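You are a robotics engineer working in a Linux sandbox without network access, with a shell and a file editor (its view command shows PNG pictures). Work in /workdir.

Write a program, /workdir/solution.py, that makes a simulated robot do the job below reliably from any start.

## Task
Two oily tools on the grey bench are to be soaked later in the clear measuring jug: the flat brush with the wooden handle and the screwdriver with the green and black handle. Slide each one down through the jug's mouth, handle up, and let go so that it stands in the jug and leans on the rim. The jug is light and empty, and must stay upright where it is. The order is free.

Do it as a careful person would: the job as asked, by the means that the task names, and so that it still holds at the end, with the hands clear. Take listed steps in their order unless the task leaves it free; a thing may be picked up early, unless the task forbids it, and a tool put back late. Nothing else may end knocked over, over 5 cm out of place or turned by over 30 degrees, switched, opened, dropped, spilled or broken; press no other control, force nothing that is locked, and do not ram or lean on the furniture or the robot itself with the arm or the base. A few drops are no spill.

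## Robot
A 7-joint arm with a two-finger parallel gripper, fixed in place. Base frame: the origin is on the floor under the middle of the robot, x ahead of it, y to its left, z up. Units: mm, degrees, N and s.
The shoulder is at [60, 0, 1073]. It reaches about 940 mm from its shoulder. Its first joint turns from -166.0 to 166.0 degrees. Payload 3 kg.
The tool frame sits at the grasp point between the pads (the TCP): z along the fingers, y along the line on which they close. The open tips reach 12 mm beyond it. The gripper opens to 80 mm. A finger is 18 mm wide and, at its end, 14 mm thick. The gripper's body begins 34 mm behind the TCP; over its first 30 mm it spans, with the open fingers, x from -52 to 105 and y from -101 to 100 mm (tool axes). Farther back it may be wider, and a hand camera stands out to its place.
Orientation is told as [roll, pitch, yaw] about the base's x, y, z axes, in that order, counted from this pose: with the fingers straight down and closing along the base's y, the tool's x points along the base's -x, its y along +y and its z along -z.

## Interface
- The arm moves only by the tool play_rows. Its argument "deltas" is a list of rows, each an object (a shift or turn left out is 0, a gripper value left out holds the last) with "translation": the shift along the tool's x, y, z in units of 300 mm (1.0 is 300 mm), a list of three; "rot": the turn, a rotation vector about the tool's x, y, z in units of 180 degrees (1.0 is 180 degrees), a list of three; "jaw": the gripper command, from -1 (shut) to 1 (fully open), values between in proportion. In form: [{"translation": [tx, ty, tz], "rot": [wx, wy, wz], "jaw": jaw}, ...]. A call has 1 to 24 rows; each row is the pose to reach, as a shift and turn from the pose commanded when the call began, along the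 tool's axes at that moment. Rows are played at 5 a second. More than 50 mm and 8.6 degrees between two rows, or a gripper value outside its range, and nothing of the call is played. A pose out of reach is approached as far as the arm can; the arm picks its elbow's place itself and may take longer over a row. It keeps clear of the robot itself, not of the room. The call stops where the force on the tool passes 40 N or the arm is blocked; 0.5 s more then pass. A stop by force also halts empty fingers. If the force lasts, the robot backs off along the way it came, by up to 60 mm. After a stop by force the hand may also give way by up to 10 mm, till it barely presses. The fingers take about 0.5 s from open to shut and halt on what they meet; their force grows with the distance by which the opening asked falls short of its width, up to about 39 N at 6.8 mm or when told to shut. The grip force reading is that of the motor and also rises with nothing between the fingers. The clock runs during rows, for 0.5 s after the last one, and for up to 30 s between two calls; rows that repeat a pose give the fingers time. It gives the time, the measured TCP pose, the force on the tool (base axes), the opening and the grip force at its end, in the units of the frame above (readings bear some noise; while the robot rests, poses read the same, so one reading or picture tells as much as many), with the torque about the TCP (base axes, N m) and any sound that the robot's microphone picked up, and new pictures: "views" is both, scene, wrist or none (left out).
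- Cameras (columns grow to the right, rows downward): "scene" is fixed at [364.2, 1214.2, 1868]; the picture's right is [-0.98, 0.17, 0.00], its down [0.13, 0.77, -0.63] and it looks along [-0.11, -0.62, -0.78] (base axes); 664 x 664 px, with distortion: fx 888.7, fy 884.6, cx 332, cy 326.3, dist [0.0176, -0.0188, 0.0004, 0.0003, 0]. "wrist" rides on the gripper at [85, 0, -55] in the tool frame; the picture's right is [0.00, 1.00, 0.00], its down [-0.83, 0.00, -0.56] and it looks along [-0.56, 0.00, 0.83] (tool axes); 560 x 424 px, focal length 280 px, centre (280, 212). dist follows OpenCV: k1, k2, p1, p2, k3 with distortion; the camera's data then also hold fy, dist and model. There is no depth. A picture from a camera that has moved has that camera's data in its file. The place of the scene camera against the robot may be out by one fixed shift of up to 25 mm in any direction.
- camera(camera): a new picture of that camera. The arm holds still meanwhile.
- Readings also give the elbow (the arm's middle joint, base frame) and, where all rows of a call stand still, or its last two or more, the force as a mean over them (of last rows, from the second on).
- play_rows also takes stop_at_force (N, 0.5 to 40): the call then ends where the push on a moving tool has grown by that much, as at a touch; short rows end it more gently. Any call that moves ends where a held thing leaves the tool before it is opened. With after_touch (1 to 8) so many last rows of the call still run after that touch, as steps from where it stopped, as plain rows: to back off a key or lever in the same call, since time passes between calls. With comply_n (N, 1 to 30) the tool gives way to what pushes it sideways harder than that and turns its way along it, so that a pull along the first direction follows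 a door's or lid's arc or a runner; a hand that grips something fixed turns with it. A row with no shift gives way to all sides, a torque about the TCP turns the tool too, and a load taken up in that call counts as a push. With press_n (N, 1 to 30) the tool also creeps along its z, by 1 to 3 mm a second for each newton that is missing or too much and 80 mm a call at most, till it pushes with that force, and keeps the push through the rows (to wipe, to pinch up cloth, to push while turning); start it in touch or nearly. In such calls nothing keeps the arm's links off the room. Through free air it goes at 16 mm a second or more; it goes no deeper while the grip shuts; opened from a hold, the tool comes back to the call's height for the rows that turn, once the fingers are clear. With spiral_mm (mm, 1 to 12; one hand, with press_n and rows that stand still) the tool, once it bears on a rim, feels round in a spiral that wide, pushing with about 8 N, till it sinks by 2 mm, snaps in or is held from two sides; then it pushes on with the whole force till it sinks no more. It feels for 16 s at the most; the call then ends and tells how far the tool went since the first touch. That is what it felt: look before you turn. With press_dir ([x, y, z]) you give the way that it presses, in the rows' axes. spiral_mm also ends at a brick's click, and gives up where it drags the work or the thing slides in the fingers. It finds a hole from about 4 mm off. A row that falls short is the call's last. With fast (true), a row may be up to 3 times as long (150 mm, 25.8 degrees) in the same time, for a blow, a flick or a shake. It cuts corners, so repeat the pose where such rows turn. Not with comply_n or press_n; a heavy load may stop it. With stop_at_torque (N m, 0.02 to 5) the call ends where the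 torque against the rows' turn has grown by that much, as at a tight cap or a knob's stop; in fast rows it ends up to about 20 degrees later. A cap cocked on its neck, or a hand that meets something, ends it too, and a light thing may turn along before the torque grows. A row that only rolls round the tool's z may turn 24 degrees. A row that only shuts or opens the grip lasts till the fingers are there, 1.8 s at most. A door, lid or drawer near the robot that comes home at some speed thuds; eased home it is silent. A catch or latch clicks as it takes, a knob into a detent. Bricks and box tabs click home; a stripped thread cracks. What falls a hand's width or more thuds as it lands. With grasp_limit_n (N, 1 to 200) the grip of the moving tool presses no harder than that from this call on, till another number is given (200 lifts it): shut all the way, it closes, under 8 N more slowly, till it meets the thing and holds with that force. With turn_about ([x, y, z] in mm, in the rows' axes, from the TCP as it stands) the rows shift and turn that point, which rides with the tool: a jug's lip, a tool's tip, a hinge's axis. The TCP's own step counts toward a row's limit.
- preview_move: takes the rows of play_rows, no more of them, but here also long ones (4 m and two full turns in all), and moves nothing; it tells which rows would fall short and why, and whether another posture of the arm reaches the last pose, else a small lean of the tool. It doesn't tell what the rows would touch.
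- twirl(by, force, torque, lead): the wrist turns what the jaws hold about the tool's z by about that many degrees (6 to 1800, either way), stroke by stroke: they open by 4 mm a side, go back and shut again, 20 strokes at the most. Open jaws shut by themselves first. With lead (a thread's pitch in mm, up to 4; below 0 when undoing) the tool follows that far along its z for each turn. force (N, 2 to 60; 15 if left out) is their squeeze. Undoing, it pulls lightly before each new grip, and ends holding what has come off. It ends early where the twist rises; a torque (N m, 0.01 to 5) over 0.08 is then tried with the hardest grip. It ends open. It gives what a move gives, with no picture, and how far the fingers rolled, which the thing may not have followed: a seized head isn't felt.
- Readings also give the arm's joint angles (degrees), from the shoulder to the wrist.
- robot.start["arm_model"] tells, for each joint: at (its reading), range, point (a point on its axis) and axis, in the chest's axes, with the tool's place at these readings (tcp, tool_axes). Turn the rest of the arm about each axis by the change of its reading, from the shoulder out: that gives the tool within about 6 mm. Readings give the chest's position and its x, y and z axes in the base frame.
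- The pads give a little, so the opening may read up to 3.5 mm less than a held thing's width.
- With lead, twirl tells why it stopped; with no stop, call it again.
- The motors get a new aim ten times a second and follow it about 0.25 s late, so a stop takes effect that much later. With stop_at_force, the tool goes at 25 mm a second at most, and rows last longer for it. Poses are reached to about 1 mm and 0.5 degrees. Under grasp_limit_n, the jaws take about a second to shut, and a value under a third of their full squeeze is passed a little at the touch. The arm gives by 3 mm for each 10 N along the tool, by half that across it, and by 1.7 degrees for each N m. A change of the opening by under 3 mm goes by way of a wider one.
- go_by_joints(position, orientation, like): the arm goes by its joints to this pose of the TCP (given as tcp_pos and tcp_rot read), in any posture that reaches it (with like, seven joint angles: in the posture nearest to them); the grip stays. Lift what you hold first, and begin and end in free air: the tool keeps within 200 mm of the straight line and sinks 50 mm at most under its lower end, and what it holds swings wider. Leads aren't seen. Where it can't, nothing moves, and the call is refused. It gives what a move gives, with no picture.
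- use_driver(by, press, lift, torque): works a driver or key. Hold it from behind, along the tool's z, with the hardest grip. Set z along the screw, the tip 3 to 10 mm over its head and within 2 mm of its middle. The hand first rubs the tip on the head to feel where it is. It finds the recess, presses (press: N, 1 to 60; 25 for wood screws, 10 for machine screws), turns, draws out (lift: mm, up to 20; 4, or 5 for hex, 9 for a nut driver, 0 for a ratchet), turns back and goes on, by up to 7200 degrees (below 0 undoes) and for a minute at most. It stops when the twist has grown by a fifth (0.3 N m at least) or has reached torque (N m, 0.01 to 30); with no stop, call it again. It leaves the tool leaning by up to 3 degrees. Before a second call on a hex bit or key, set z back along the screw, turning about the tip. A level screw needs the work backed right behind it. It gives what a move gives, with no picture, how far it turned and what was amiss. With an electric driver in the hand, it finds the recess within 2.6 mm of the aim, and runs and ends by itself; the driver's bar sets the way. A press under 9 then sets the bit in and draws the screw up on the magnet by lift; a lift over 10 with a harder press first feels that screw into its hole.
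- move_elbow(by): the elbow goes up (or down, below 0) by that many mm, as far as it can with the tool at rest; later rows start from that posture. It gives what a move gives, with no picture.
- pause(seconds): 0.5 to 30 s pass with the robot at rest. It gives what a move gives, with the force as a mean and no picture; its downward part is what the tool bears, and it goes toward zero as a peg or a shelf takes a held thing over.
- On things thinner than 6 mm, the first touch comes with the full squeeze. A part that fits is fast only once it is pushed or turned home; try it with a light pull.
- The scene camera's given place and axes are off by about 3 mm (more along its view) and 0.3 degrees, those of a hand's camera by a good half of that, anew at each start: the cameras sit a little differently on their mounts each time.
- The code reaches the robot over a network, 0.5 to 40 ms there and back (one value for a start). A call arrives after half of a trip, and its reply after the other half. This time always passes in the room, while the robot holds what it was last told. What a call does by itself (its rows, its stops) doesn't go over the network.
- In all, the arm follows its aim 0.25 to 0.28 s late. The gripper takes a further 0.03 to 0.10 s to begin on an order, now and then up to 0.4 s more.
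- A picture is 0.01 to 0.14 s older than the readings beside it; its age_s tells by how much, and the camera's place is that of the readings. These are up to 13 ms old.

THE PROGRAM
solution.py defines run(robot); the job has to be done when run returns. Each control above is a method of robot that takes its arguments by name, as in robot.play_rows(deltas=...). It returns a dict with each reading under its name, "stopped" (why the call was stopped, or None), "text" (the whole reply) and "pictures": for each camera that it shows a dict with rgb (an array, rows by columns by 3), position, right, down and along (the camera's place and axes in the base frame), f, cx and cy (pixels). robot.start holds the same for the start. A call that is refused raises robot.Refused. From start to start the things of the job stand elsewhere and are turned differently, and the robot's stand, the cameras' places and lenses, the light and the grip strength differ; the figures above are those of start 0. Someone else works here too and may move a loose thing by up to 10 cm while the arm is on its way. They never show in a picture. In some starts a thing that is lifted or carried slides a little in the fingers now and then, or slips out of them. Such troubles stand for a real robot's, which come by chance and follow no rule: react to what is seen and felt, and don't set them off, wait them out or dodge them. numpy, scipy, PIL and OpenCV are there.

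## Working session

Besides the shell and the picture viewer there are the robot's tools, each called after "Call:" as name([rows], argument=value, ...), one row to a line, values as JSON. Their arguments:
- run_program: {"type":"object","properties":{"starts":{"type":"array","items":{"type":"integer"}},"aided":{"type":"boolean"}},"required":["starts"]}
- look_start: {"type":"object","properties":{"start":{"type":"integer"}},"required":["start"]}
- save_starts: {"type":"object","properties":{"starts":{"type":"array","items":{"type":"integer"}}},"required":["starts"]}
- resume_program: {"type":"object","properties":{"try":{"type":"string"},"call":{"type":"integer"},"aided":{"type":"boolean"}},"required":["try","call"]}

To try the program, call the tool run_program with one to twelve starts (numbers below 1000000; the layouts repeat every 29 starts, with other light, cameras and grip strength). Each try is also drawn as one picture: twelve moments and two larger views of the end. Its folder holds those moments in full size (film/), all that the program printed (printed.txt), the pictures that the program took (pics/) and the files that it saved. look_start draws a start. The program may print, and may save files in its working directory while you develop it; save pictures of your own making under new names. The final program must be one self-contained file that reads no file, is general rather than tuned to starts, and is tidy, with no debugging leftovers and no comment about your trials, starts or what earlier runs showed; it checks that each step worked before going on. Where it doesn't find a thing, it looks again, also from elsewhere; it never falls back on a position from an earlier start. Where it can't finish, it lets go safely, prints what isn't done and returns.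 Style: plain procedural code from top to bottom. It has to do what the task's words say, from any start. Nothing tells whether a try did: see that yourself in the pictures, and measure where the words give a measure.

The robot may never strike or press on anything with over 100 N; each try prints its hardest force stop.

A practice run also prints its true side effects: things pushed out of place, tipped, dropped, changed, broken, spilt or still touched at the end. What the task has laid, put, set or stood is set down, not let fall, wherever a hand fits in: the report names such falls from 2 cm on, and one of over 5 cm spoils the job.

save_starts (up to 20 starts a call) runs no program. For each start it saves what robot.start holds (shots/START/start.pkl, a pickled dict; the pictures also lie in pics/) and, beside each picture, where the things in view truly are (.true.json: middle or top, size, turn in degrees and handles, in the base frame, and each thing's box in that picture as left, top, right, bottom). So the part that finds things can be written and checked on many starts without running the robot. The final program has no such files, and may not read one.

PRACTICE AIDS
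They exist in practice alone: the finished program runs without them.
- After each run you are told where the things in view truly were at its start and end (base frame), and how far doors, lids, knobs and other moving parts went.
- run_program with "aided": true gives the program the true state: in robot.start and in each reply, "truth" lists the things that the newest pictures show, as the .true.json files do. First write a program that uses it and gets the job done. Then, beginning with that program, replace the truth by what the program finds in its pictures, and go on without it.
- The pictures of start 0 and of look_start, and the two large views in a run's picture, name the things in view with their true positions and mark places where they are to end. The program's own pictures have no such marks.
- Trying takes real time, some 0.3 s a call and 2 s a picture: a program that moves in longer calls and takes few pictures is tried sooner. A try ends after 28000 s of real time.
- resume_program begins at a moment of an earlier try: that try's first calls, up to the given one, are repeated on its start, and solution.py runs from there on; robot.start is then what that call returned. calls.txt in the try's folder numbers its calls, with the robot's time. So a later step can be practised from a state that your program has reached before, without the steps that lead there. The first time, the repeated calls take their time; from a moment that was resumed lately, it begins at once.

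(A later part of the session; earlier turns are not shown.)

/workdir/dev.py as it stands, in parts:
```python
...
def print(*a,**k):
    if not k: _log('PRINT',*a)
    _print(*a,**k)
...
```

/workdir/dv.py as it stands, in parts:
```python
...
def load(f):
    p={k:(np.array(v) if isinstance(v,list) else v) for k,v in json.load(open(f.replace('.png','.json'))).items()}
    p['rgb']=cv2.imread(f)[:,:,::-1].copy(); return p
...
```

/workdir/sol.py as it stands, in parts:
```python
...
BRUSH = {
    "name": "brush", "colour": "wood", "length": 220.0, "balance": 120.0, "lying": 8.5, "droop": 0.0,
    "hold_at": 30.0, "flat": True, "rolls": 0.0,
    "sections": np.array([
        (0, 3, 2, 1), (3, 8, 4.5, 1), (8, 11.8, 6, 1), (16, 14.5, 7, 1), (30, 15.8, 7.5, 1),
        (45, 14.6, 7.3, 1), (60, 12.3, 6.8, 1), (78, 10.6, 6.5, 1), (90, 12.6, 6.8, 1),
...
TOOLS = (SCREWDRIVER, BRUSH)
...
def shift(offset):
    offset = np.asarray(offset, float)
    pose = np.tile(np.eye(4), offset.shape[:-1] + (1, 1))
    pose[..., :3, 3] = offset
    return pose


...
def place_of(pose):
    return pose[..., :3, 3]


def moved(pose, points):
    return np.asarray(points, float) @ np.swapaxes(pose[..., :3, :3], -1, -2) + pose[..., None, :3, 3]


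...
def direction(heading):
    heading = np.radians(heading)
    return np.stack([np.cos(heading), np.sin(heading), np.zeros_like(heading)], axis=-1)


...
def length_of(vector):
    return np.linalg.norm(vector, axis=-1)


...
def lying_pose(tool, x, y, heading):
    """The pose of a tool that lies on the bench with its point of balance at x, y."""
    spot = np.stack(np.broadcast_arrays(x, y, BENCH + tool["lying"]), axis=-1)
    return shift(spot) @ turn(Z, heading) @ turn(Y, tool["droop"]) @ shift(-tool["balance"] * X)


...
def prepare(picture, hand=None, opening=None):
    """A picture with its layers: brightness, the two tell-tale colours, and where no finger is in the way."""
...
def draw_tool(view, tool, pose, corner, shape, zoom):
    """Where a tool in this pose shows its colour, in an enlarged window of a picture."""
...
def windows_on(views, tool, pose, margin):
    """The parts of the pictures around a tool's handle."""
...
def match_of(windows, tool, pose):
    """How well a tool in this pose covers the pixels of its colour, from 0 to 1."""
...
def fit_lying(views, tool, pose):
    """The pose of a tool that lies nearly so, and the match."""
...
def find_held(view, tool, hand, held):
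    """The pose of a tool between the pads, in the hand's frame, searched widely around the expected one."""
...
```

Call:
run_program(starts=[247,250,254,255,261,279,262,263], aided=true)

```text
start 247: the program ran to its end; ended at 272 s after 169 calls; force stops 0; side effects: none; picture: runs/025_start247/film.png
truly, at the start (base frame, mm): chip brush middle [846.0, 358.0, 738.0], turned -25.0 degrees; measuring jug middle [735.0, 111.0, 802.0], turned 118.0 degrees; cross screwdriver middle [520.0, -204.0, 745.0], turned 67.0 degrees
truly, at the end (base frame, mm): chip brush middle [762.0, 133.0, 841.0], turned -120.0 degrees; measuring jug middle [735.0, 111.0, 802.0], turned 118.0 degrees; cross screwdriver middle [745.0, 91.0, 822.0], turned 152.0 degrees; milled heart middle [868.0, -169.0, 743.0], turned -131.0 degrees
truly, parts that move: light switch turns from 0 (shut) to 60 (open) degrees: 60 at the start, 60 to 60 on the way, 60 at the end; main switch turns from 0 (shut) to 90 (open) degrees: 90 at the start, 90 to 90 on the way, 90 at the end; vice switch turns from 0 (shut) to 60 (open) degrees: 0 at the start, 0 to 0 on the way, 0 at the end; program switch turns from 0 (shut) to 60 (open) degrees: 0 at the start, 0 to 0 on the way, 0 at the end; table button slides from 0 (shut) to 4 (open) mm: -0 at the start, -0 to -0 on the way, -0 at the end; reset button slides from 0 (shut) to 4 (open) mm: -0 at the start, -0 to -0 on the way, -0 at the end
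Both tools stand in the jug.

start 250: the program ran to its end; ended at 250 s after 150 calls; force stops 0; side effects: none; picture: runs/025_start250/film.png
truly, at the start (base frame, mm): chip brush middle [781.0, 267.0, 738.0], turned 174.0 degrees; measuring jug middle [692.0, 43.0, 802.0], turned 123.0 degrees; cross screwdriver middle [590.0, -11.0, 745.0], turned -45.0 degrees; light switch middle [441.0, -377.0, 782.0], turned to 60.0 degrees (shut 0.0, open 60.0); aluminium blank middle [606.0, -326.0, 771.0], turned -135.0 degrees; aluminium blank middle [666.0, -266.0, 771.0], turned -135.0 degrees
truly, at the end (base frame, mm): chip brush middle [689.0, 70.0, 841.0], turned -74.0 degrees; measuring jug middle [692.0, 43.0, 802.0], turned 123.0 degrees; cross screwdriver middle [704.0, 32.0, 824.0], turned -161.0 degrees; milled heart middle [822.0, -146.0, 743.0], turned -138.0 degrees; aluminium blank middle [666.0, -266.0, 771.0], turned -135.0 degrees; parts tray middle [823.0, -144.0, 739.0], turned -134.0 degrees; milled heart middle [869.0, -99.0, 743.0], turned -131.0 degrees; aluminium blank middle [606.0, -326.0, 771.0], turned -135.0 degrees
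truly, parts that move: light switch turns from 0 (shut) to 60 (open) degrees: 60 at the start, 60 to 60 on the way, 60 at the end
Both tools stand in the jug.

start 254: the program ran to its end; ended at 304 s after 177 calls; force stops 0; side effects: none; picture: runs/025_start254/film.png
truly, at the start (base frame, mm): chip brush middle [360.0, 239.0, 738.0], turned 81.0 degrees; measuring jug middle [554.0, 189.0, 802.0], turned 3.0 degrees; cross screwdriver middle [857.0, 120.0, 745.0], turned 41.0 degrees
truly, at the end (base frame, mm): chip brush middle [528.0, 150.0, 841.0], turned 75.0 degrees; measuring jug middle [553.0, 189.0, 802.0], turned 3.0 degrees; cross screwdriver middle [543.0, 190.0, 824.0], turned 161.0 degrees; milled heart middle [595.0, 386.0, 743.0], turned 4.0 degrees
Both tools stand in the jug.

start 255: the program ran to its end; ended at 324 s after 193 calls; force stops 0; side effects: none; picture: runs/025_start255/film.png
truly, at the start (base frame, mm): chip brush middle [392.0, 679.0, 738.0], turned 150.0 degrees; measuring jug middle [341.0, 490.0, 802.0], turned -83.0 degrees; cross screwdriver middle [316.0, 263.0, 745.0], turned 177.0 degrees; aluminium blank middle [510.0, 131.0, 771.0], turned -90.0 degrees; aluminium blank middle [510.0, 216.0, 771.0], turned -90.0 degrees; aluminium blank middle [560.0, 216.0, 771.0], turned -90.0 degrees; blank rack middle [535.0, 173.0, 741.0], turned -90.0 degrees; light switch middle [528.0, -55.0, 782.0], turned to 60.0 degrees (shut 0.0, open 60.0); main switch middle [602.0, -58.0, 795.0], turned to 90.0 degrees (shut 0.0, open 90.0); milled heart middle [536.0, 411.0, 743.0], turned -93.0 degrees; vice switch middle [528.0, -125.0, 782.0], turned to 0.0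 degrees (shut 0.0, open 60.0)
truly, at the end (base frame, mm): chip brush middle [312.0, 535.0, 841.0], turned -45.0 degrees; measuring jug middle [341.0, 490.0, 802.0], turned -83.0 degrees; cross screwdriver middle [341.0, 508.0, 824.0], turned -135.0 degrees; milled heart middle [536.0, 477.0, 743.0], turned -86.0 degrees; milled heart middle [536.0, 411.0, 743.0], turned -93.0 degrees; parts tray middle [535.0, 413.0, 739.0], turned -89.0 degrees; aluminium blank middle [510.0, 216.0, 771.0], turned -90.0 degrees; aluminium blank middle [560.0, 216.0, 771.0], turned -90.0 degrees
truly, parts that move: light switch turns from 0 (shut) to 60 (open) degrees: 60 at the start, 60 to 60 on the way, 60 at the end; main switch turns from 0 (shut) to 90 (open) degrees: 90 at the start, 90 to 90 on the way, 90 at the end; vice switch turns from 0 (shut) to 60 (open) degrees: 0 at the start, 0 to 0 on the way, 0 at the end
Both tools stand in the jug.

start 261: the program ran to its end; ended at 290 s after 170 calls; force stops 0; side effects: none; picture: runs/025_start261/film.png
truly, at the start (base frame, mm): chip brush middle [359.0, 695.0, 738.0], turned 150.0 degrees; measuring jug middle [356.0, 484.0, 802.0], turned 40.0 degrees; cross screwdriver middle [364.0, 178.0, 745.0], turned 22.0 degrees; aluminium blank middle [510.0, 68.0, 771.0], turned -90.0 degrees
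truly, at the end (base frame, mm): chip brush middle [312.0, 497.0, 841.0], turned -30.0 degrees; measuring jug middle [356.0, 484.0, 802.0], turned 40.0 degrees; cross screwdriver middle [347.0, 478.0, 824.0], turned -117.0 degrees; milled heart middle [536.0, 415.0, 743.0], turned -86.0 degrees; milled heart middle [536.0, 349.0, 743.0], turned -93.0 degrees; parts tray middle [535.0, 351.0, 739.0], turned -89.0 degrees; aluminium blank middle [510.0, 153.0, 771.0], turned -90.0 degrees
truly, parts that move: light switch turns from 0 (shut) to 60 (open) degrees: 60 at the start, 60 to 60 on the way, 60 at the end; main switch turns from 0 (shut) to 90 (open) degrees: 90 at the start, 90 to 90 on the way, 90 at the end
Both tools stand in the jug.

start 279: the program ran to its end; ended at 226 s after 138 calls; force stops 0; side effects: none; picture: runs/025_start279/film.png
truly, at the start (base frame, mm): chip brush middle [781.0, 267.0, 738.0], turned 174.0 degrees; measuring jug middle [692.0, 43.0, 802.0], turned 123.0 degrees; cross screwdriver middle [590.0, -11.0, 745.0], turned -45.0 degrees
truly, at the end (base frame, mm): chip brush middle [704.0, 72.0, 842.0], turned -90.0 degrees; measuring jug middle [692.0, 43.0, 802.0], turned 123.0 degrees; cross screwdriver middle [704.0, 31.0, 824.0], turned 179.0 degrees; milled heart middle [822.0, -146.0, 743.0], turned -138.0 degrees; milled heart middle [869.0, -99.0, 743.0], turned -131.0 degrees; parts tray middle [823.0, -144.0, 739.0], turned -134.0 degrees; aluminium blank middle [666.0, -266.0, 771.0], turned -135.0 degrees
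truly, parts that move: light switch turns from 0 (shut) to 60 (open) degrees: 60 at the start, 60 to 60 on the way, 60 at the end; main switch turns from 0 (shut) to 90 (open) degrees: 90 at the start, 90 to 90 on the way, 90 at the end
Both tools stand in the jug.

start 262: the program ran to its end; ended at 354 s after 217 calls; force stops 0; side effects: none; picture: runs/025_start262/film.png
truly, at the start (base frame, mm): chip brush middle [539.0, 714.0, 738.0], turned -8.0 degrees; measuring jug middle [408.0, 329.0, 802.0], turned -74.0 degrees; cross screwdriver middle [387.0, 96.0, 745.0], turned 66.0 degrees
truly, at the end (base frame, mm): chip brush middle [440.0, 345.0, 839.0], turned -179.0 degrees; measuring jug middle [408.0, 329.0, 802.0], turned -74.0 degrees; cross screwdriver middle [398.0, 349.0, 824.0], turned -105.0 degrees; aluminium blank middle [557.0, 197.0, 771.0], turned -90.0 degrees; aluminium blank middle [557.0, 282.0, 771.0], turned -90.0 degrees; aluminium blank middle [607.0, 282.0, 771.0], turned -90.0 degrees; blank rack middle [582.0, 240.0, 741.0], turned -90.0 degrees; light switch middle [628.0, 45.0, 782.0], turned to 60.0 degrees (shut 0.0, open 60.0); main switch middle [702.0, 42.0, 795.0], turned to 90.0 degrees (shut 0.0, open 90.0); vice switch middle [628.0, -25.0, 782.0], turned to 0.0 degrees (shut 0.0, open 60.0); milled heart middle [583.0, 478.0, 743.0], turned -93.0 degrees; parts tray middle [582.0, 480.0, 739.0], turned -89.0 degrees
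truly, parts that move: light switch turns from 0 (shut) to 60 (open) degrees: 60 at the start, 60 to 60 on the way, 60 at the end; main switch turns from 0 (shut) to 90 (open) degrees: 90 at the start, 90 to 90 on the way, 90 at the end; vice switch turns from 0 (shut) to 60 (open) degrees: 0 at the start, 0 to 0 on the way, 0 at the end; program switch turns from 0 (shut) to 60 (open) degrees: 0 at the start, 0 to 0 on the way, 0 at the end; table button slides from 0 (shut) to 4 (open) mm: -0 at the start, -0 to -0 on the way, -0 at the end; reset button slides from 0 (shut) to 4 (open) mm: -0 at the start, -0 to -0 on the way, -0 at the end; stop button slides from 0 (shut) to 4 (open) mm: -0 at the start, -0 to -0 on the way, -0 at the end; start button slides from 0 (shut) to 4 (open) mm: -0 at the start, -0 to -0 on the way, -0 at the end
Trouble: the screwdriver no longer lies where it lay.
Both tools stand in the jug.

start 263: the program ran to its end; ended at 296 s after 171 calls; force stops 0; side effects: none; picture: runs/025_start263/film.png
truly, at the start (base frame, mm): chip brush middle [481.0, 710.0, 738.0], turned -126.0 degrees; measuring jug middle [301.0, 438.0, 802.0], turned 41.0 degrees; cross screwdriver middle [429.0, -35.0, 745.0], turned -76.0 degrees
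truly, at the end (base frame, mm): chip brush middle [250.0, 431.0, 841.0], turned -1.0 degrees; measuring jug middle [301.0, 438.0, 802.0], turned 41.0 degrees; cross screwdriver middle [290.0, 431.0, 824.0], turned -92.0 degrees; milled heart middle [579.0, 378.0, 743.0], turned -93.0 degrees; milled heart middle [579.0, 444.0, 743.0], turned -86.0 degrees; parts tray middle [578.0, 380.0, 739.0], turned -89.0 degrees
truly, parts that move: light switch turns from 0 (shut) to 60 (open) degrees: 60 at the start, 60 to 60 on the way, 60 at the end; vice switch turns from 0 (shut) to 60 (open) degrees: 0 at the start, 0 to 0 on the way, 0 at the end; main switch turns from 0 (shut) to 90 (open) degrees: 90 at the start, 90 to 90 on the way, 90 at the end; program switch turns from 0 (shut) to 60 (open) degrees: 0 at the start, 0 to 0 on the way, 0 at the end; table button slides from 0 (shut) to 4 (open) mm: -0 at the start, -0 to -0 on the way, -0 at the end; reset button slides from 0 (shut) to 4 (open) mm: -0 at the start, -0 to -0 on the way, -0 at the end; stop button slides from 0 (shut) to 4 (open) mm: -0 at the start, -0 to -0 on the way, -0 at the end; start button slides from 0 (shut) to 4 (open) mm: -0 at the start, -0 to -0 on the way, -0 at the end
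Both tools stand in the jug.
```

```bash
cd /workdir && python3 rep.py 025 | cut -c1-420; grep -hE "SETUP" runs/025*/dev.txt | cut -c1-150; grep -h " free" runs/025*/dev.txt | awk '{gsub(/[\[\],]/,""); if ($7>5 || $8>5) print}' | cut -c1-120; tail -24 runs/024_start232/dev.txt | cut -c1-160 | sed 's/the commanded pose now.*ro//'
```

```text
247: sc@82/0.06 sc@82/0.06 s.57 sc@26/0.55 P23>-15/h34 P23>-30/h24 s.56 s.52 drag3 br@28/0.26 br@30/0.64 P13>60/h32 REF s.48 s.48 [271 Both tools stand in jug.] sc [-34,23,3] 29>-34 r0.2 br [6,9,10] 16>60 r0.6
250: br@130/0.0 s.63 sc@26/0.69 P23>15/h24 s.59 s.58 drag3 br@140/0.0 br@30/0.64 P13>105/h37 s.51 s.46 [249 Both tools stand in jug.] sc [-37,-16,3] 29>21 r-1.1 br [-3,10,12] 16>106 r0.8
254: br@130/-0.34 s.61 drag3 sc@42/0.06 sc@26/0.69 P23>-15/h24 s.58 s.54 drag3 br@196/0.0 br@30/0.64 P15>-105/h35 s.54 s.56 [304 Both tools stand in jug.] sc [-37,17,2] 29>-19 r-1.5 br [-3,-7,12] 17>-104 r1.0
255: br@130/-0.34 br@130/-0.34 s.59 drag3 sc@14/0.06 sc@26/0.55 P23>45/h34 s.54 s.54 drag3 br@84/-0.26 br@30/0.64 P13>135/h37 s.52 s.50 [323 Both tools stand in jug.] sc [-29,-28,2] 30>44 r-1.8 br [-5,6,11] 17>133 r0.4
261: sc@82/-0.28 s.49 drag3 sc@56/-0.45 sc@26/0.69 P23>60/h24 s.45 s.42 drag3 br@154/0.0 br@30/0.64 P13>150/h37 s.35 s.32 [289 Both tools stand in jug.] sc [-18,-37,2] 30>63 r-1.8 br [-9,6,11] 16>149 r0.6
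262: sc@82/-0.28 s.53 drag3 sc@55/-0.45 [84 screwdriver no longer lies where it lay.] drag3 sc@14/-0.45 sc@26/0.55 P23>75/h34 s.53 s.50 drag3 br@14/0.71 br@30/0.64 P13>-30/h63 s.18 L.33 P15>-0/h35 s.44 s.44 [354 Both tools stand in jug.] sc [-14,-38,2] 30>78 r-1.3 br [-2,0,10] 21>2 r-0.0
263: br@130/-0.34 s.58 drag3 sc@84/0.32 sc@26/0.55 P23>90/h34 s.52 s.53 drag3 br@154/0.0 br@30/0.64 P13>180/h37 s.48 s.43 [296 Both tools stand in jug.] sc [-4,-41,3] 30>86 r-1.8 br [-12,1,12] 15>178 r0.1
279: s.57 sc@26/0.69 P23>-0/h24 s.58 s.56 drag3 br@140/0.0 br@30/0.64 P13>90/h37 s.51 s.45 [225 Both tools stand in jug.] sc [-40,1,3] 29>-1 r-1.2 br [2,12,11] 15>88 r0.7
 62.4 SETUP screwdriver jug 0
 66.9 SETUP failed setup: no goal
 70.7 SETUP done {'chip brush': ([846.0, 358.0, 738.0], 0), 'cross screwdriver': ([460.0, -181.0, 746.0], 43)}
 42.6 SETUP brush jug 0
 45.8 SETUP failed setup: no goal
 50.3 SETUP done {'chip brush': ([781.0, 267.0, 738.0], 0), 'cross screwdriver': ([590.0, -11.0, 745.0], 0)}
 39.4 SETUP brush jug 0
 42.7 SETUP failed setup: no goal
 47.8 SETUP done {'chip brush': ([360.0, 239.0, 738.0], 0), 'cross screwdriver': ([857.0, 120.0, 745.0], 0)}
 65.0 SETUP brush jug 0
 68.3 SETUP failed setup: no goal
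 72.9 SETUP done {'chip brush': ([303.0, 694.0, 738.0], 0), 'cross screwdriver': ([316.0, 263.0, 745.0], 0)}
 41.3 SETUP screwdriver jug 0
 44.4 SETUP failed setup: no goal
 51.7 SETUP done {'chip brush': ([359.0, 695.0, 738.0], 0), 'cross screwdriver': ([364.0, 178.0, 745.0], 0)}
 38.2 SETUP screwdriver jug 0
 42.6 SETUP failed setup: no goal
 46.9 SETUP done {'chip brush': ([539.0, 714.0, 738.0], 0), 'cross screwdriver': ([387.0, 96.0, 745.0], 0)}
 41.1 SETUP brush handle on 0
 44.5 SETUP failed setup: no goal
 49.2 SETUP done {'chip brush': ([481.0, 710.0, 738.0], 0), 'cross screwdriver': ([429.0, -35.0, 745.0], 0)}
 22.6 SETUP failed setup: no hold
 30.3 SETUP done {'chip brush': ([781.0, 267.0, 738.0], 0), 'cross screwdriver': ([590.0, -11.0, 745.0], 0)}
281.3  lying brush 0.96 ([684, 397], -63) err mid [-5.0, -0.0, 0.5] dir [-0.3, 0.0]
281.3  free 0.96 flat 0.96 raised [2.8, 0.8] roll -1 err mid [-4.9, -0.0, 1.0] dir [-0.2, -1.2]
281.3  grips [32.8, 28.7, 27.0, 25.3, 23.5, 21.3, 19.5] edge 176 foot 153 t1.4
281.3 take brush [30.0, 0.0, 7.4] z [0.34, -0.0, -0.94] D
293.1  hover v51 0.97 gap 0.9 err mid [-4.4, -0.5, 0.5] dir [-0.5, 0.0]
297.8  holding w 30.3
297.8  find_held v52 0.98 gap 3.4 tilt 21.2 [28.4, -0.0, 6.5] err mid [-2.9, -0.5, -0.5] dir [-0.7, -1.4]
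301.5  find_held v53 0.98 gap 1.2 tilt 21.4 [28.1, 0.0, 7.1] err mid [-2.7, -0.8, -1.3] dir [-0.7, -1.5]
301.5  plan 52 ('tip', [10, -6, 6], 'lean 13 to -30', 'hand tilt 83', 'score 27.0') t0.1
308.9  find_held v54 0.85 gap 10.1 tilt 22.5 [25.6, 0.0, 11.8] err mid [-5.1, -0.1, -8.4] dir [-0.0, -3.3]
310.2  jug v54 n1 0.58 [348, 485] 40 err [3.0, 10.0] 0
313.8  jug v54 n1 0.56 [347, 480] 40 err [2.1, 5.4] 0
313.8  find_held v55 0.79 gap 0.3 tilt 22.5 [25.8, 0.0, 11.8] err mid [-5.0, -0.9, -8.4] dir [-1.0, -3.6]
313.8    JUG MOVED [356.0, 484.0, 802.0] [359.0, 480.0, 802.0] 40.0 48.0 0
318.1  find_held v56 0.81 gap 1.0 tilt 23.0 [25.7, 0.0, 11.0] err mid [-4.7, -0.3, -8.3] dir [-0.5, -3.6]
324.0    stop 183 play_rows stopped in row 7: the force on the tool changed by as much as was asked;  [-0.1, 0.1, 0.1]
324.0    slide short 15.8 [24, 39, 9, 101, 59, 98, -143]
324.0 open; tip [11.0, -7.0, 13.4]
342.9 survey [346, 475] v60 t3.8
342.9  jug v60 n4 0.42 [349, 470] 45 err [-0.5, 0.6] -3
342.9  standing screwdriver 0.91 tip [-13, -39, 2] lean 30 to 71 err mid [-0.3, 0.2, -6.8] dir [1.3, -5.2] rim -1.6
342.9  standing brush 0.96 tip [14, -4, 10] lean 14 to -30 err mid [-4.1, -0.1, 2.9] dir [0.2, 1.7] rim 0.1
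342.9 PRINT Both tools stand in the jug.
342.9 cpu 75
```

```bash
cd /workdir && cat > t_hv.py <<'E'
import pickle,sys
from sol import *
D=pickle.load(open(sys.argv[1]+'/dev.pkl','rb')); rows=[]
for v in map(int,sys.argv[2:]):
    V=D['views'][v-1]; view=prepare(V['pic'],V['hand'],V['opening']); tool=[t for t in TOOLS if t['name']==V['holding']][0]
    p,m=find_held(view,tool,V['hand'],V['held']); print(v,round(m,2),place_of(np.linalg.inv(p)).round(1),np.degrees(np.arcsin(p[2,0])).round(1))
    d=draw_tool(view,tool,V['hand']@p,np.zeros(2),view['grey'].shape,1)
    rows.append(np.hstack([V['pic']['rgb'][...,::-1],(np.dstack([1-view['open'],view[tool['colour']],d])*255).astype(np.uint8)]))
cv2.imwrite('v/a.png',np.vstack(rows))
E
python3 t_hv.py runs/024_start232 53 54
```

```text
53 0.98 [28.3  0.   7. ] 21.1
54 0.85 [25.5  0.  11.2] 22.5
```

View /workdir/v/a.png

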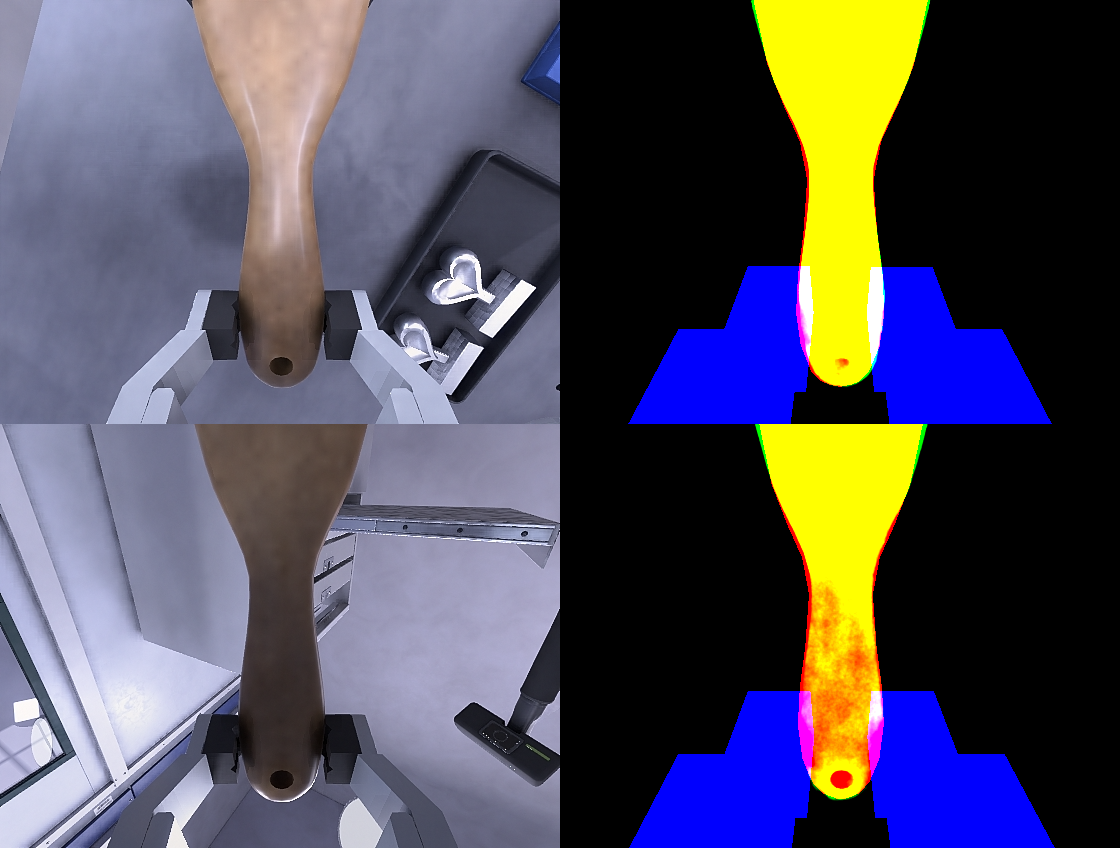

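```bash
cd /workdir && cat > t_hard.py <<'E'
import pickle,sys,glob
from multiprocessing import Pool
from sol import *
N={'screwdriver':'cross screwdriver','brush':'chip brush'}
def layers(view,tool,mode):
    v=dict(view); c=tool['colour']
    if mode==1: v[c]=np.clip(view[c]*3,0,1)
    if mode in (2,3):
        rgb=view['rgb'].astype(np.float32); smooth=cv2.GaussianBlur(rgb,(0,0),1.0)+(3 if mode==2 else 6)
        smooth/=np.median((smooth/smooth[...,1:2]).reshape(-1,3),axis=0); red,green,blue=np.moveaxis(smooth,2,0)
        if c=='green': v[c]=np.clip((np.log(green/np.maximum(red,blue))-0.07)/0.08,0,1)
        else:
            warmth=np.minimum(1.3*np.log(red/green),np.log(green/blue))
            v[c]=(np.clip((warmth-0.05)/0.05,0,1)*np.clip((red-blue-7)/4,0,1)*(red<1.7*green)*(green<2.0*blue)).astype(np.float32)
    return v
def one(d):
    D=pickle.load(open(d+'/dev.pkl','rb')); out=[]; first=None; prev=None
    for i,V in enumerate(D['views']):
        if not V['holding']: first=None; continue
        tool=[t for t in TOOLS if t['name']==V['holding']][0]; t=V['truth'].get(N[tool['name']])
        if not t: continue
        view=prepare(V['pic'],V['hand'],V['opening']); inv=np.linalg.inv(V['hand'])
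        c=np.array(t['centre']); dd=c-np.array(t['handles'][0]); dd/=length_of(dd)
        true=moved(inv,[c,c+dd*100])
        R=[find_held(layers(view,tool,m),tool,V['hand'],V['held']) for m in range(4)]
        est=np.array([moved(p,[tool['length']/2*X,(tool['length']/2+100)*X]) for p,m in R])-true
        if first is None: first=est; continue
        out.append((tool['name'],d[5:],i+1,length_of((est-first)[...,[0,2]]),[m for p,m in R]))
    return out
R=sum(Pool(2).map(one,sorted(glob.glob('runs/02[0-24]_*'))),[])
pickle.dump(R,open('/tmp/hard.pkl','wb'))
for n in N:
    A=[r for r in R if r[0]==n]; E=np.array([r[3] for r in A]); M=np.array([r[4] for r in A]); print(n,len(A))
    for m in range(4): print(m,'mid',np.percentile(E[:,m,0],[50,90,98,100]).round(1),'tip',np.percentile(E[:,m,1],[50,90,98,100]).round(1),'match',np.percentile(M[:,m],[0,10,50]).round(2))
E
time python3 t_hard.py
```

```text
screwdriver 121
0 mid [0.9 1.6 2.1 2.8] tip [ 1.7  3.8  6.3 11.2] match [0.76 0.87 0.9 ]
1 mid [0.9 1.6 2.1 2.2] tip [1.5 4.3 5.9 6.4] match [0.86 0.9  0.94]
2 mid [0.9 1.7 2.2 2.3] tip [1.6 4.  7.1 7.8] match [0.84 0.9  0.93]
3 mid [0.9 1.7 2.2 2.6] tip [1.6 4.1 7.  8. ] match [0.84 0.9  0.93]
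brush 138
0 mid [1.5 3.  5.1 7.6] tip [ 3.2  7.8 10.7 11.6] match [0.79 0.91 0.93]
1 mid [1.5 2.9 4.4 9. ] tip [ 3.   6.7  9.3 14.3] match [0.9  0.93 0.94]
2 mid [1.3 2.4 4.6 9.4] tip [ 2.5  6.1 10.  15. ] match [0.9  0.93 0.95]
3 mid [1.3 2.6 5.  9.5] tip [ 2.5  5.9 10.6 15.5] match [0.9  0.93 0.95]
real	2m9.514s
user	4m3.104s
sys	0m1.508s
```

```bash
cd /workdir && python3 - <<'E'
import pickle,numpy as np
R=[r for r in pickle.load(open('/tmp/hard.pkl','rb')) if r[0]=='brush']
for r in sorted(R,key=lambda r:-r[3][:,1].max())[:14]: print(r[1],r[2],r[3][:,0].round(1),r[3][:,1].round(1),np.round(r[4],2))
E
```

```text
024_start232 55 [7.1 9.  9.4 9.5] [10.6 14.3 15.  15.5] [0.79 0.94 0.96 0.96]
024_start232 56 [7.6 8.  7.8 8.7] [11.6 12.6 12.5 14.1] [0.81 0.94 0.96 0.96]
024_start232 54 [7.6 6.3 7.  9. ] [10.8  9.6 10.9 13.5] [0.85 0.95 0.96 0.96]
021_start135 86 [4.4 3.7 3.7 3.5] [10.8  8.4  8.9  8.2] [0.93 0.94 0.93 0.93]
021_start135 83 [4.  3.1 2.5 2.6] [10.7  7.7  6.1  6.6] [0.91 0.92 0.92 0.92]
021_start135 85 [4.  3.3 3.  3. ] [9.8 7.3 6.6 6.5] [0.93 0.94 0.93 0.93]
022_start217 59 [3.5 3.4 2.9 3.1] [9.6 7.8 7.1 8. ] [0.92 0.94 0.95 0.94]
022_start215 48 [1.7 1.5 2.8 2.8] [5.9 5.3 9.6 9.6] [0.93 0.94 0.94 0.94]
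021_start211 49 [2.8 1.8 1.7 2.3] [9.3 5.5 4.9 5.6] [0.93 0.94 0.94 0.94]
021_start211 55 [2.9 2.8 2.1 2.3] [6.6 9.1 6.3 6.5] [0.91 0.92 0.92 0.92]
021_start213 33 [2.8 0.9 0.9 1. ] [8.9 2.7 2.9 3.2] [0.92 0.94 0.94 0.94]
022_start215 47 [2.4 1.1 1.8 1.8] [8.8 3.4 6.1 6.4] [0.93 0.94 0.94 0.94]
021_start211 54 [3.3 2.5 2.6 2.8] [8.8 7.  6.8 6.4] [0.9 0.9 0.9 0.9]
022_start215 46 [2.6 1.6 1.9 1.5] [8.5 4.6 5.7 3.9] [0.92 0.93 0.93 0.93]
```

```bash
cd /workdir && python3 - <<'E'
import pickle
from sol import *
np.set_printoptions(precision=3,suppress=True)
D=pickle.load(open('runs/024_start232/dev.pkl','rb'))
for v in (51,52,53,54,55,56):
    V=D['views'][v-1]; p=V['pic']; H=V['hand']; inv=np.linalg.inv(H); t=V['truth']['chip brush']
    print(v,moved(inv,[p['position']])[0],inv[:3,:3]@p['along'],inv[:3,:3]@p['right'],'true c',moved(inv,[t['centre'],t['handles'][0]]).round(1).tolist(),V['opening'],t['tilt'],t['size'])
E
```

```text
51 [ 85.886  -0.331 -56.458] [-0.561 -0.001  0.828] [0.001 1.    0.003] true c [[63.2, -0.5, 74.6], [3.1, -0.2, 52.6]] 50.3 0 [220.0, 51.0, 17.0]
52 [ 85.671  -0.147 -56.562] [-0.561  0.     0.827] [0. 1. 0.] true c [[76.7, -0.5, 36.1], [16.5, 0.2, 14.4]] 30.3 0 [220.0, 51.0, 17.0]
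53 [ 86.135  -0.021 -56.383] [-0.562 -0.001  0.827] [0.001 1.    0.002] true c [[76.7, -0.8, 36.2], [16.2, -0.0, 15.3]] 30.3 0 [220.0, 51.0, 17.0]
54 [ 85.565  -0.442 -55.639] [-0.561  0.001  0.828] [ 0.     1.    -0.001] true c [[81.3, -0.1, 37.4], [19.5, -0.1, 15.8]] 30.1 102 [220.0, 51.0, 17.0]
55 [ 85.532  -0.368 -55.76 ] [-0.562 -0.001  0.827] [0.    1.    0.001] true c [[81.1, -0.9, 37.2], [19.4, 0.2, 16.1]] 30.1 101 [220.0, 51.0, 17.0]
56 [ 85.506  -0.594 -56.052] [-0.561  0.001  0.827] [ 0.     1.    -0.001] true c [[80.8, -0.3, 37.3], [20.3, 0.3, 16.0]] 30.1 101 [220.0, 51.0, 17.0]
```

```bash
cd /workdir && cat > t_cal.py <<'E'
import pickle,sys,glob,copy
import sol
from sol import *
np.set_printoptions(precision=1,suppress=True,linewidth=150)
S=[]
for d in sorted(glob.glob('runs/02[12]_*')):
    D=pickle.load(open(d+'/dev.pkl','rb')); got=0
    for i,V in enumerate(D['views']):
        t=V['truth'].get('chip brush')
        if not t or t['tilt']!=0 or t['centre'][2]>739: continue
        dist=length_of(np.array(t['centre'])-V['pic']['position'])
        if dist>170 and not (dist<450 and i%13==0): continue
        pose=lying_pose(BRUSH,*(np.array(t['centre'])+10*direction(t['yaw']))[:2],t['yaw'])
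        view=prepare(V['pic'],V['hand'],V['opening'])
        p,m=fit_lying([view],BRUSH,pose)
        if m>0.93: S.append([{k:view[k] for k in ('position','right','down','along','f','cx','cy','wood','open')},pose,p,dist])
print(len(S),np.histogram([s[3] for s in S],[0,80,110,170,500])[0])
pickle.dump(S,open('/tmp/cal.pkl','wb'))
E
time python3 t_cal.py; cat > t_cal2.py <<'E'
import pickle,sys
import sol
from sol import *
from multiprocessing import Pool
np.set_printoptions(precision=1,suppress=True,linewidth=150)
S=pickle.load(open('/tmp/cal.pkl','rb'))[::2]
xs=np.array([0,2,6,12,20,32,46,60,72,84,94,104,116,133.])
old=BRUSH['sections']
w=np.interp(xs+4,old[:,0]+4,old[:,1]); w=np.interp(xs,old[:,0],old[:,1]); th=np.interp(xs,old[:,0],old[:,2])
par=np.r_[w,th,133.,0.85]
_sr=sol.section_rings
def make(par):
    x=xs.copy(); x[-1]=par[-2]
    sec=np.vstack([np.c_[x,par[:14],par[14:28],[1]*13+[0]],old[-2:]])
    sol.section_rings=lambda s,count=12,roundness=par[-1]:_sr(s,count,roundness)
    return {**BRUSH,'sections':sec}
poses=[s[1] for s in S]
W=[windows_on([s[0]],BRUSH,s[2],10) for s in S]
def score(par):
    tool=make(par); return np.mean([match_of(w,tool,p) for w,p in zip(W,poses)])
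def refit(k):
    tool=make(par); return fit_lying([S[k][0]],tool,poses[k])[0]
for it,step in enumerate((1.0,0.6,0.4,0.3,0.2)):
    if it:
        with Pool(2) as P: new=P.map(refit,range(len(S)))
        off=np.array([place_of(np.linalg.inv(s[1])@p@shift(60*X))-60*X for s,p in zip(S,new)]); print('off',off.mean(0),off.std(0))
        poses=[p@shift(-off[:,0].mean()*X) for p in new]
    best=score(par)
    for k in range(len(par)):
        st=step*(0.15 if k==len(par)-1 else 1)
        if 14<=k<28 and it<1: continue
        for sg in (1,-1):
            ok=False
            for _ in range(4):
                q=par.copy(); q[k]+=sg*st
                if q[k]<=0.1: break
                s=score(q)
                if s>best+2e-5: best,par,ok=s,q,True
                else: break
            if ok: break
    print(it,round(best,4),par[:14],par[14:28],par[-2],round(par[-1],2),flush=True)
E
time python3 t_cal2.py
```

```text
99 [ 0  2 67 30]
0 0.8869 [ 7.  10.3 14.3 15.2 15.9 15.6 14.4 11.3 10.2 11.6 15.4 19.5 23.2 20.6] [2.  3.7 5.4 6.5 7.1 7.5 7.3 6.8 6.6 6.7 6.9 7.2 7.5 7.6] 129.0 1.45
off [-2.4 -0.2  0. ] [1.6 0.9 0. ]
1 0.948 [ 9.4 11.5 13.1 14.6 15.3 15.6 14.4 11.9 10.2 11.  15.4 19.5 23.2 23. ] [4.4 3.7 5.4 6.5 7.1 7.5 7.3 6.8 6.6 6.7 6.9 7.2 7.5 5.2] 126.60000000000002 1.09
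off [-0.9 -0.2  0. ] [1.5 0.9 0. ]
2 0.9598 [11.  11.9 13.5 14.6 15.3 15.6 14.  11.5 10.2 11.  15.4 19.5 23.2 24.6] [6.  3.7 5.4 6.5 7.1 7.5 7.3 6.8 6.6 6.7 6.9 7.2 7.5 4. ] 126.20000000000002 0.85
off [-0.2 -0.2  0. ] [1.7 0.9 0. ]
3 0.9632 [10.7 11.9 13.5 14.6 15.3 15.6 14.  11.5 10.2 11.  15.1 19.5 23.2 24.9] [7.2 3.7 5.4 6.5 7.1 7.8 7.3 6.8 6.6 6.7 6.6 7.2 7.5 4.3] 125.90000000000002 0.8
off [-0.1 -0.2  0. ] [1.6 0.9 0. ]
4 0.9653 [10.1 11.9 13.5 14.6 15.3 15.6 14.  11.5 10.2 11.  15.1 19.7 23.  24.9] [8.  3.7 5.4 6.5 7.1 7.8 7.3 6.8 6.6 6.7 6.4 7.2 7.5 4.5] 125.70000000000002 0.8
real	0m6.014s
user	0m5.029s
sys	0m0.973s

real	0m8.384s
user	0m11.012s
sys	0m0.238s
```

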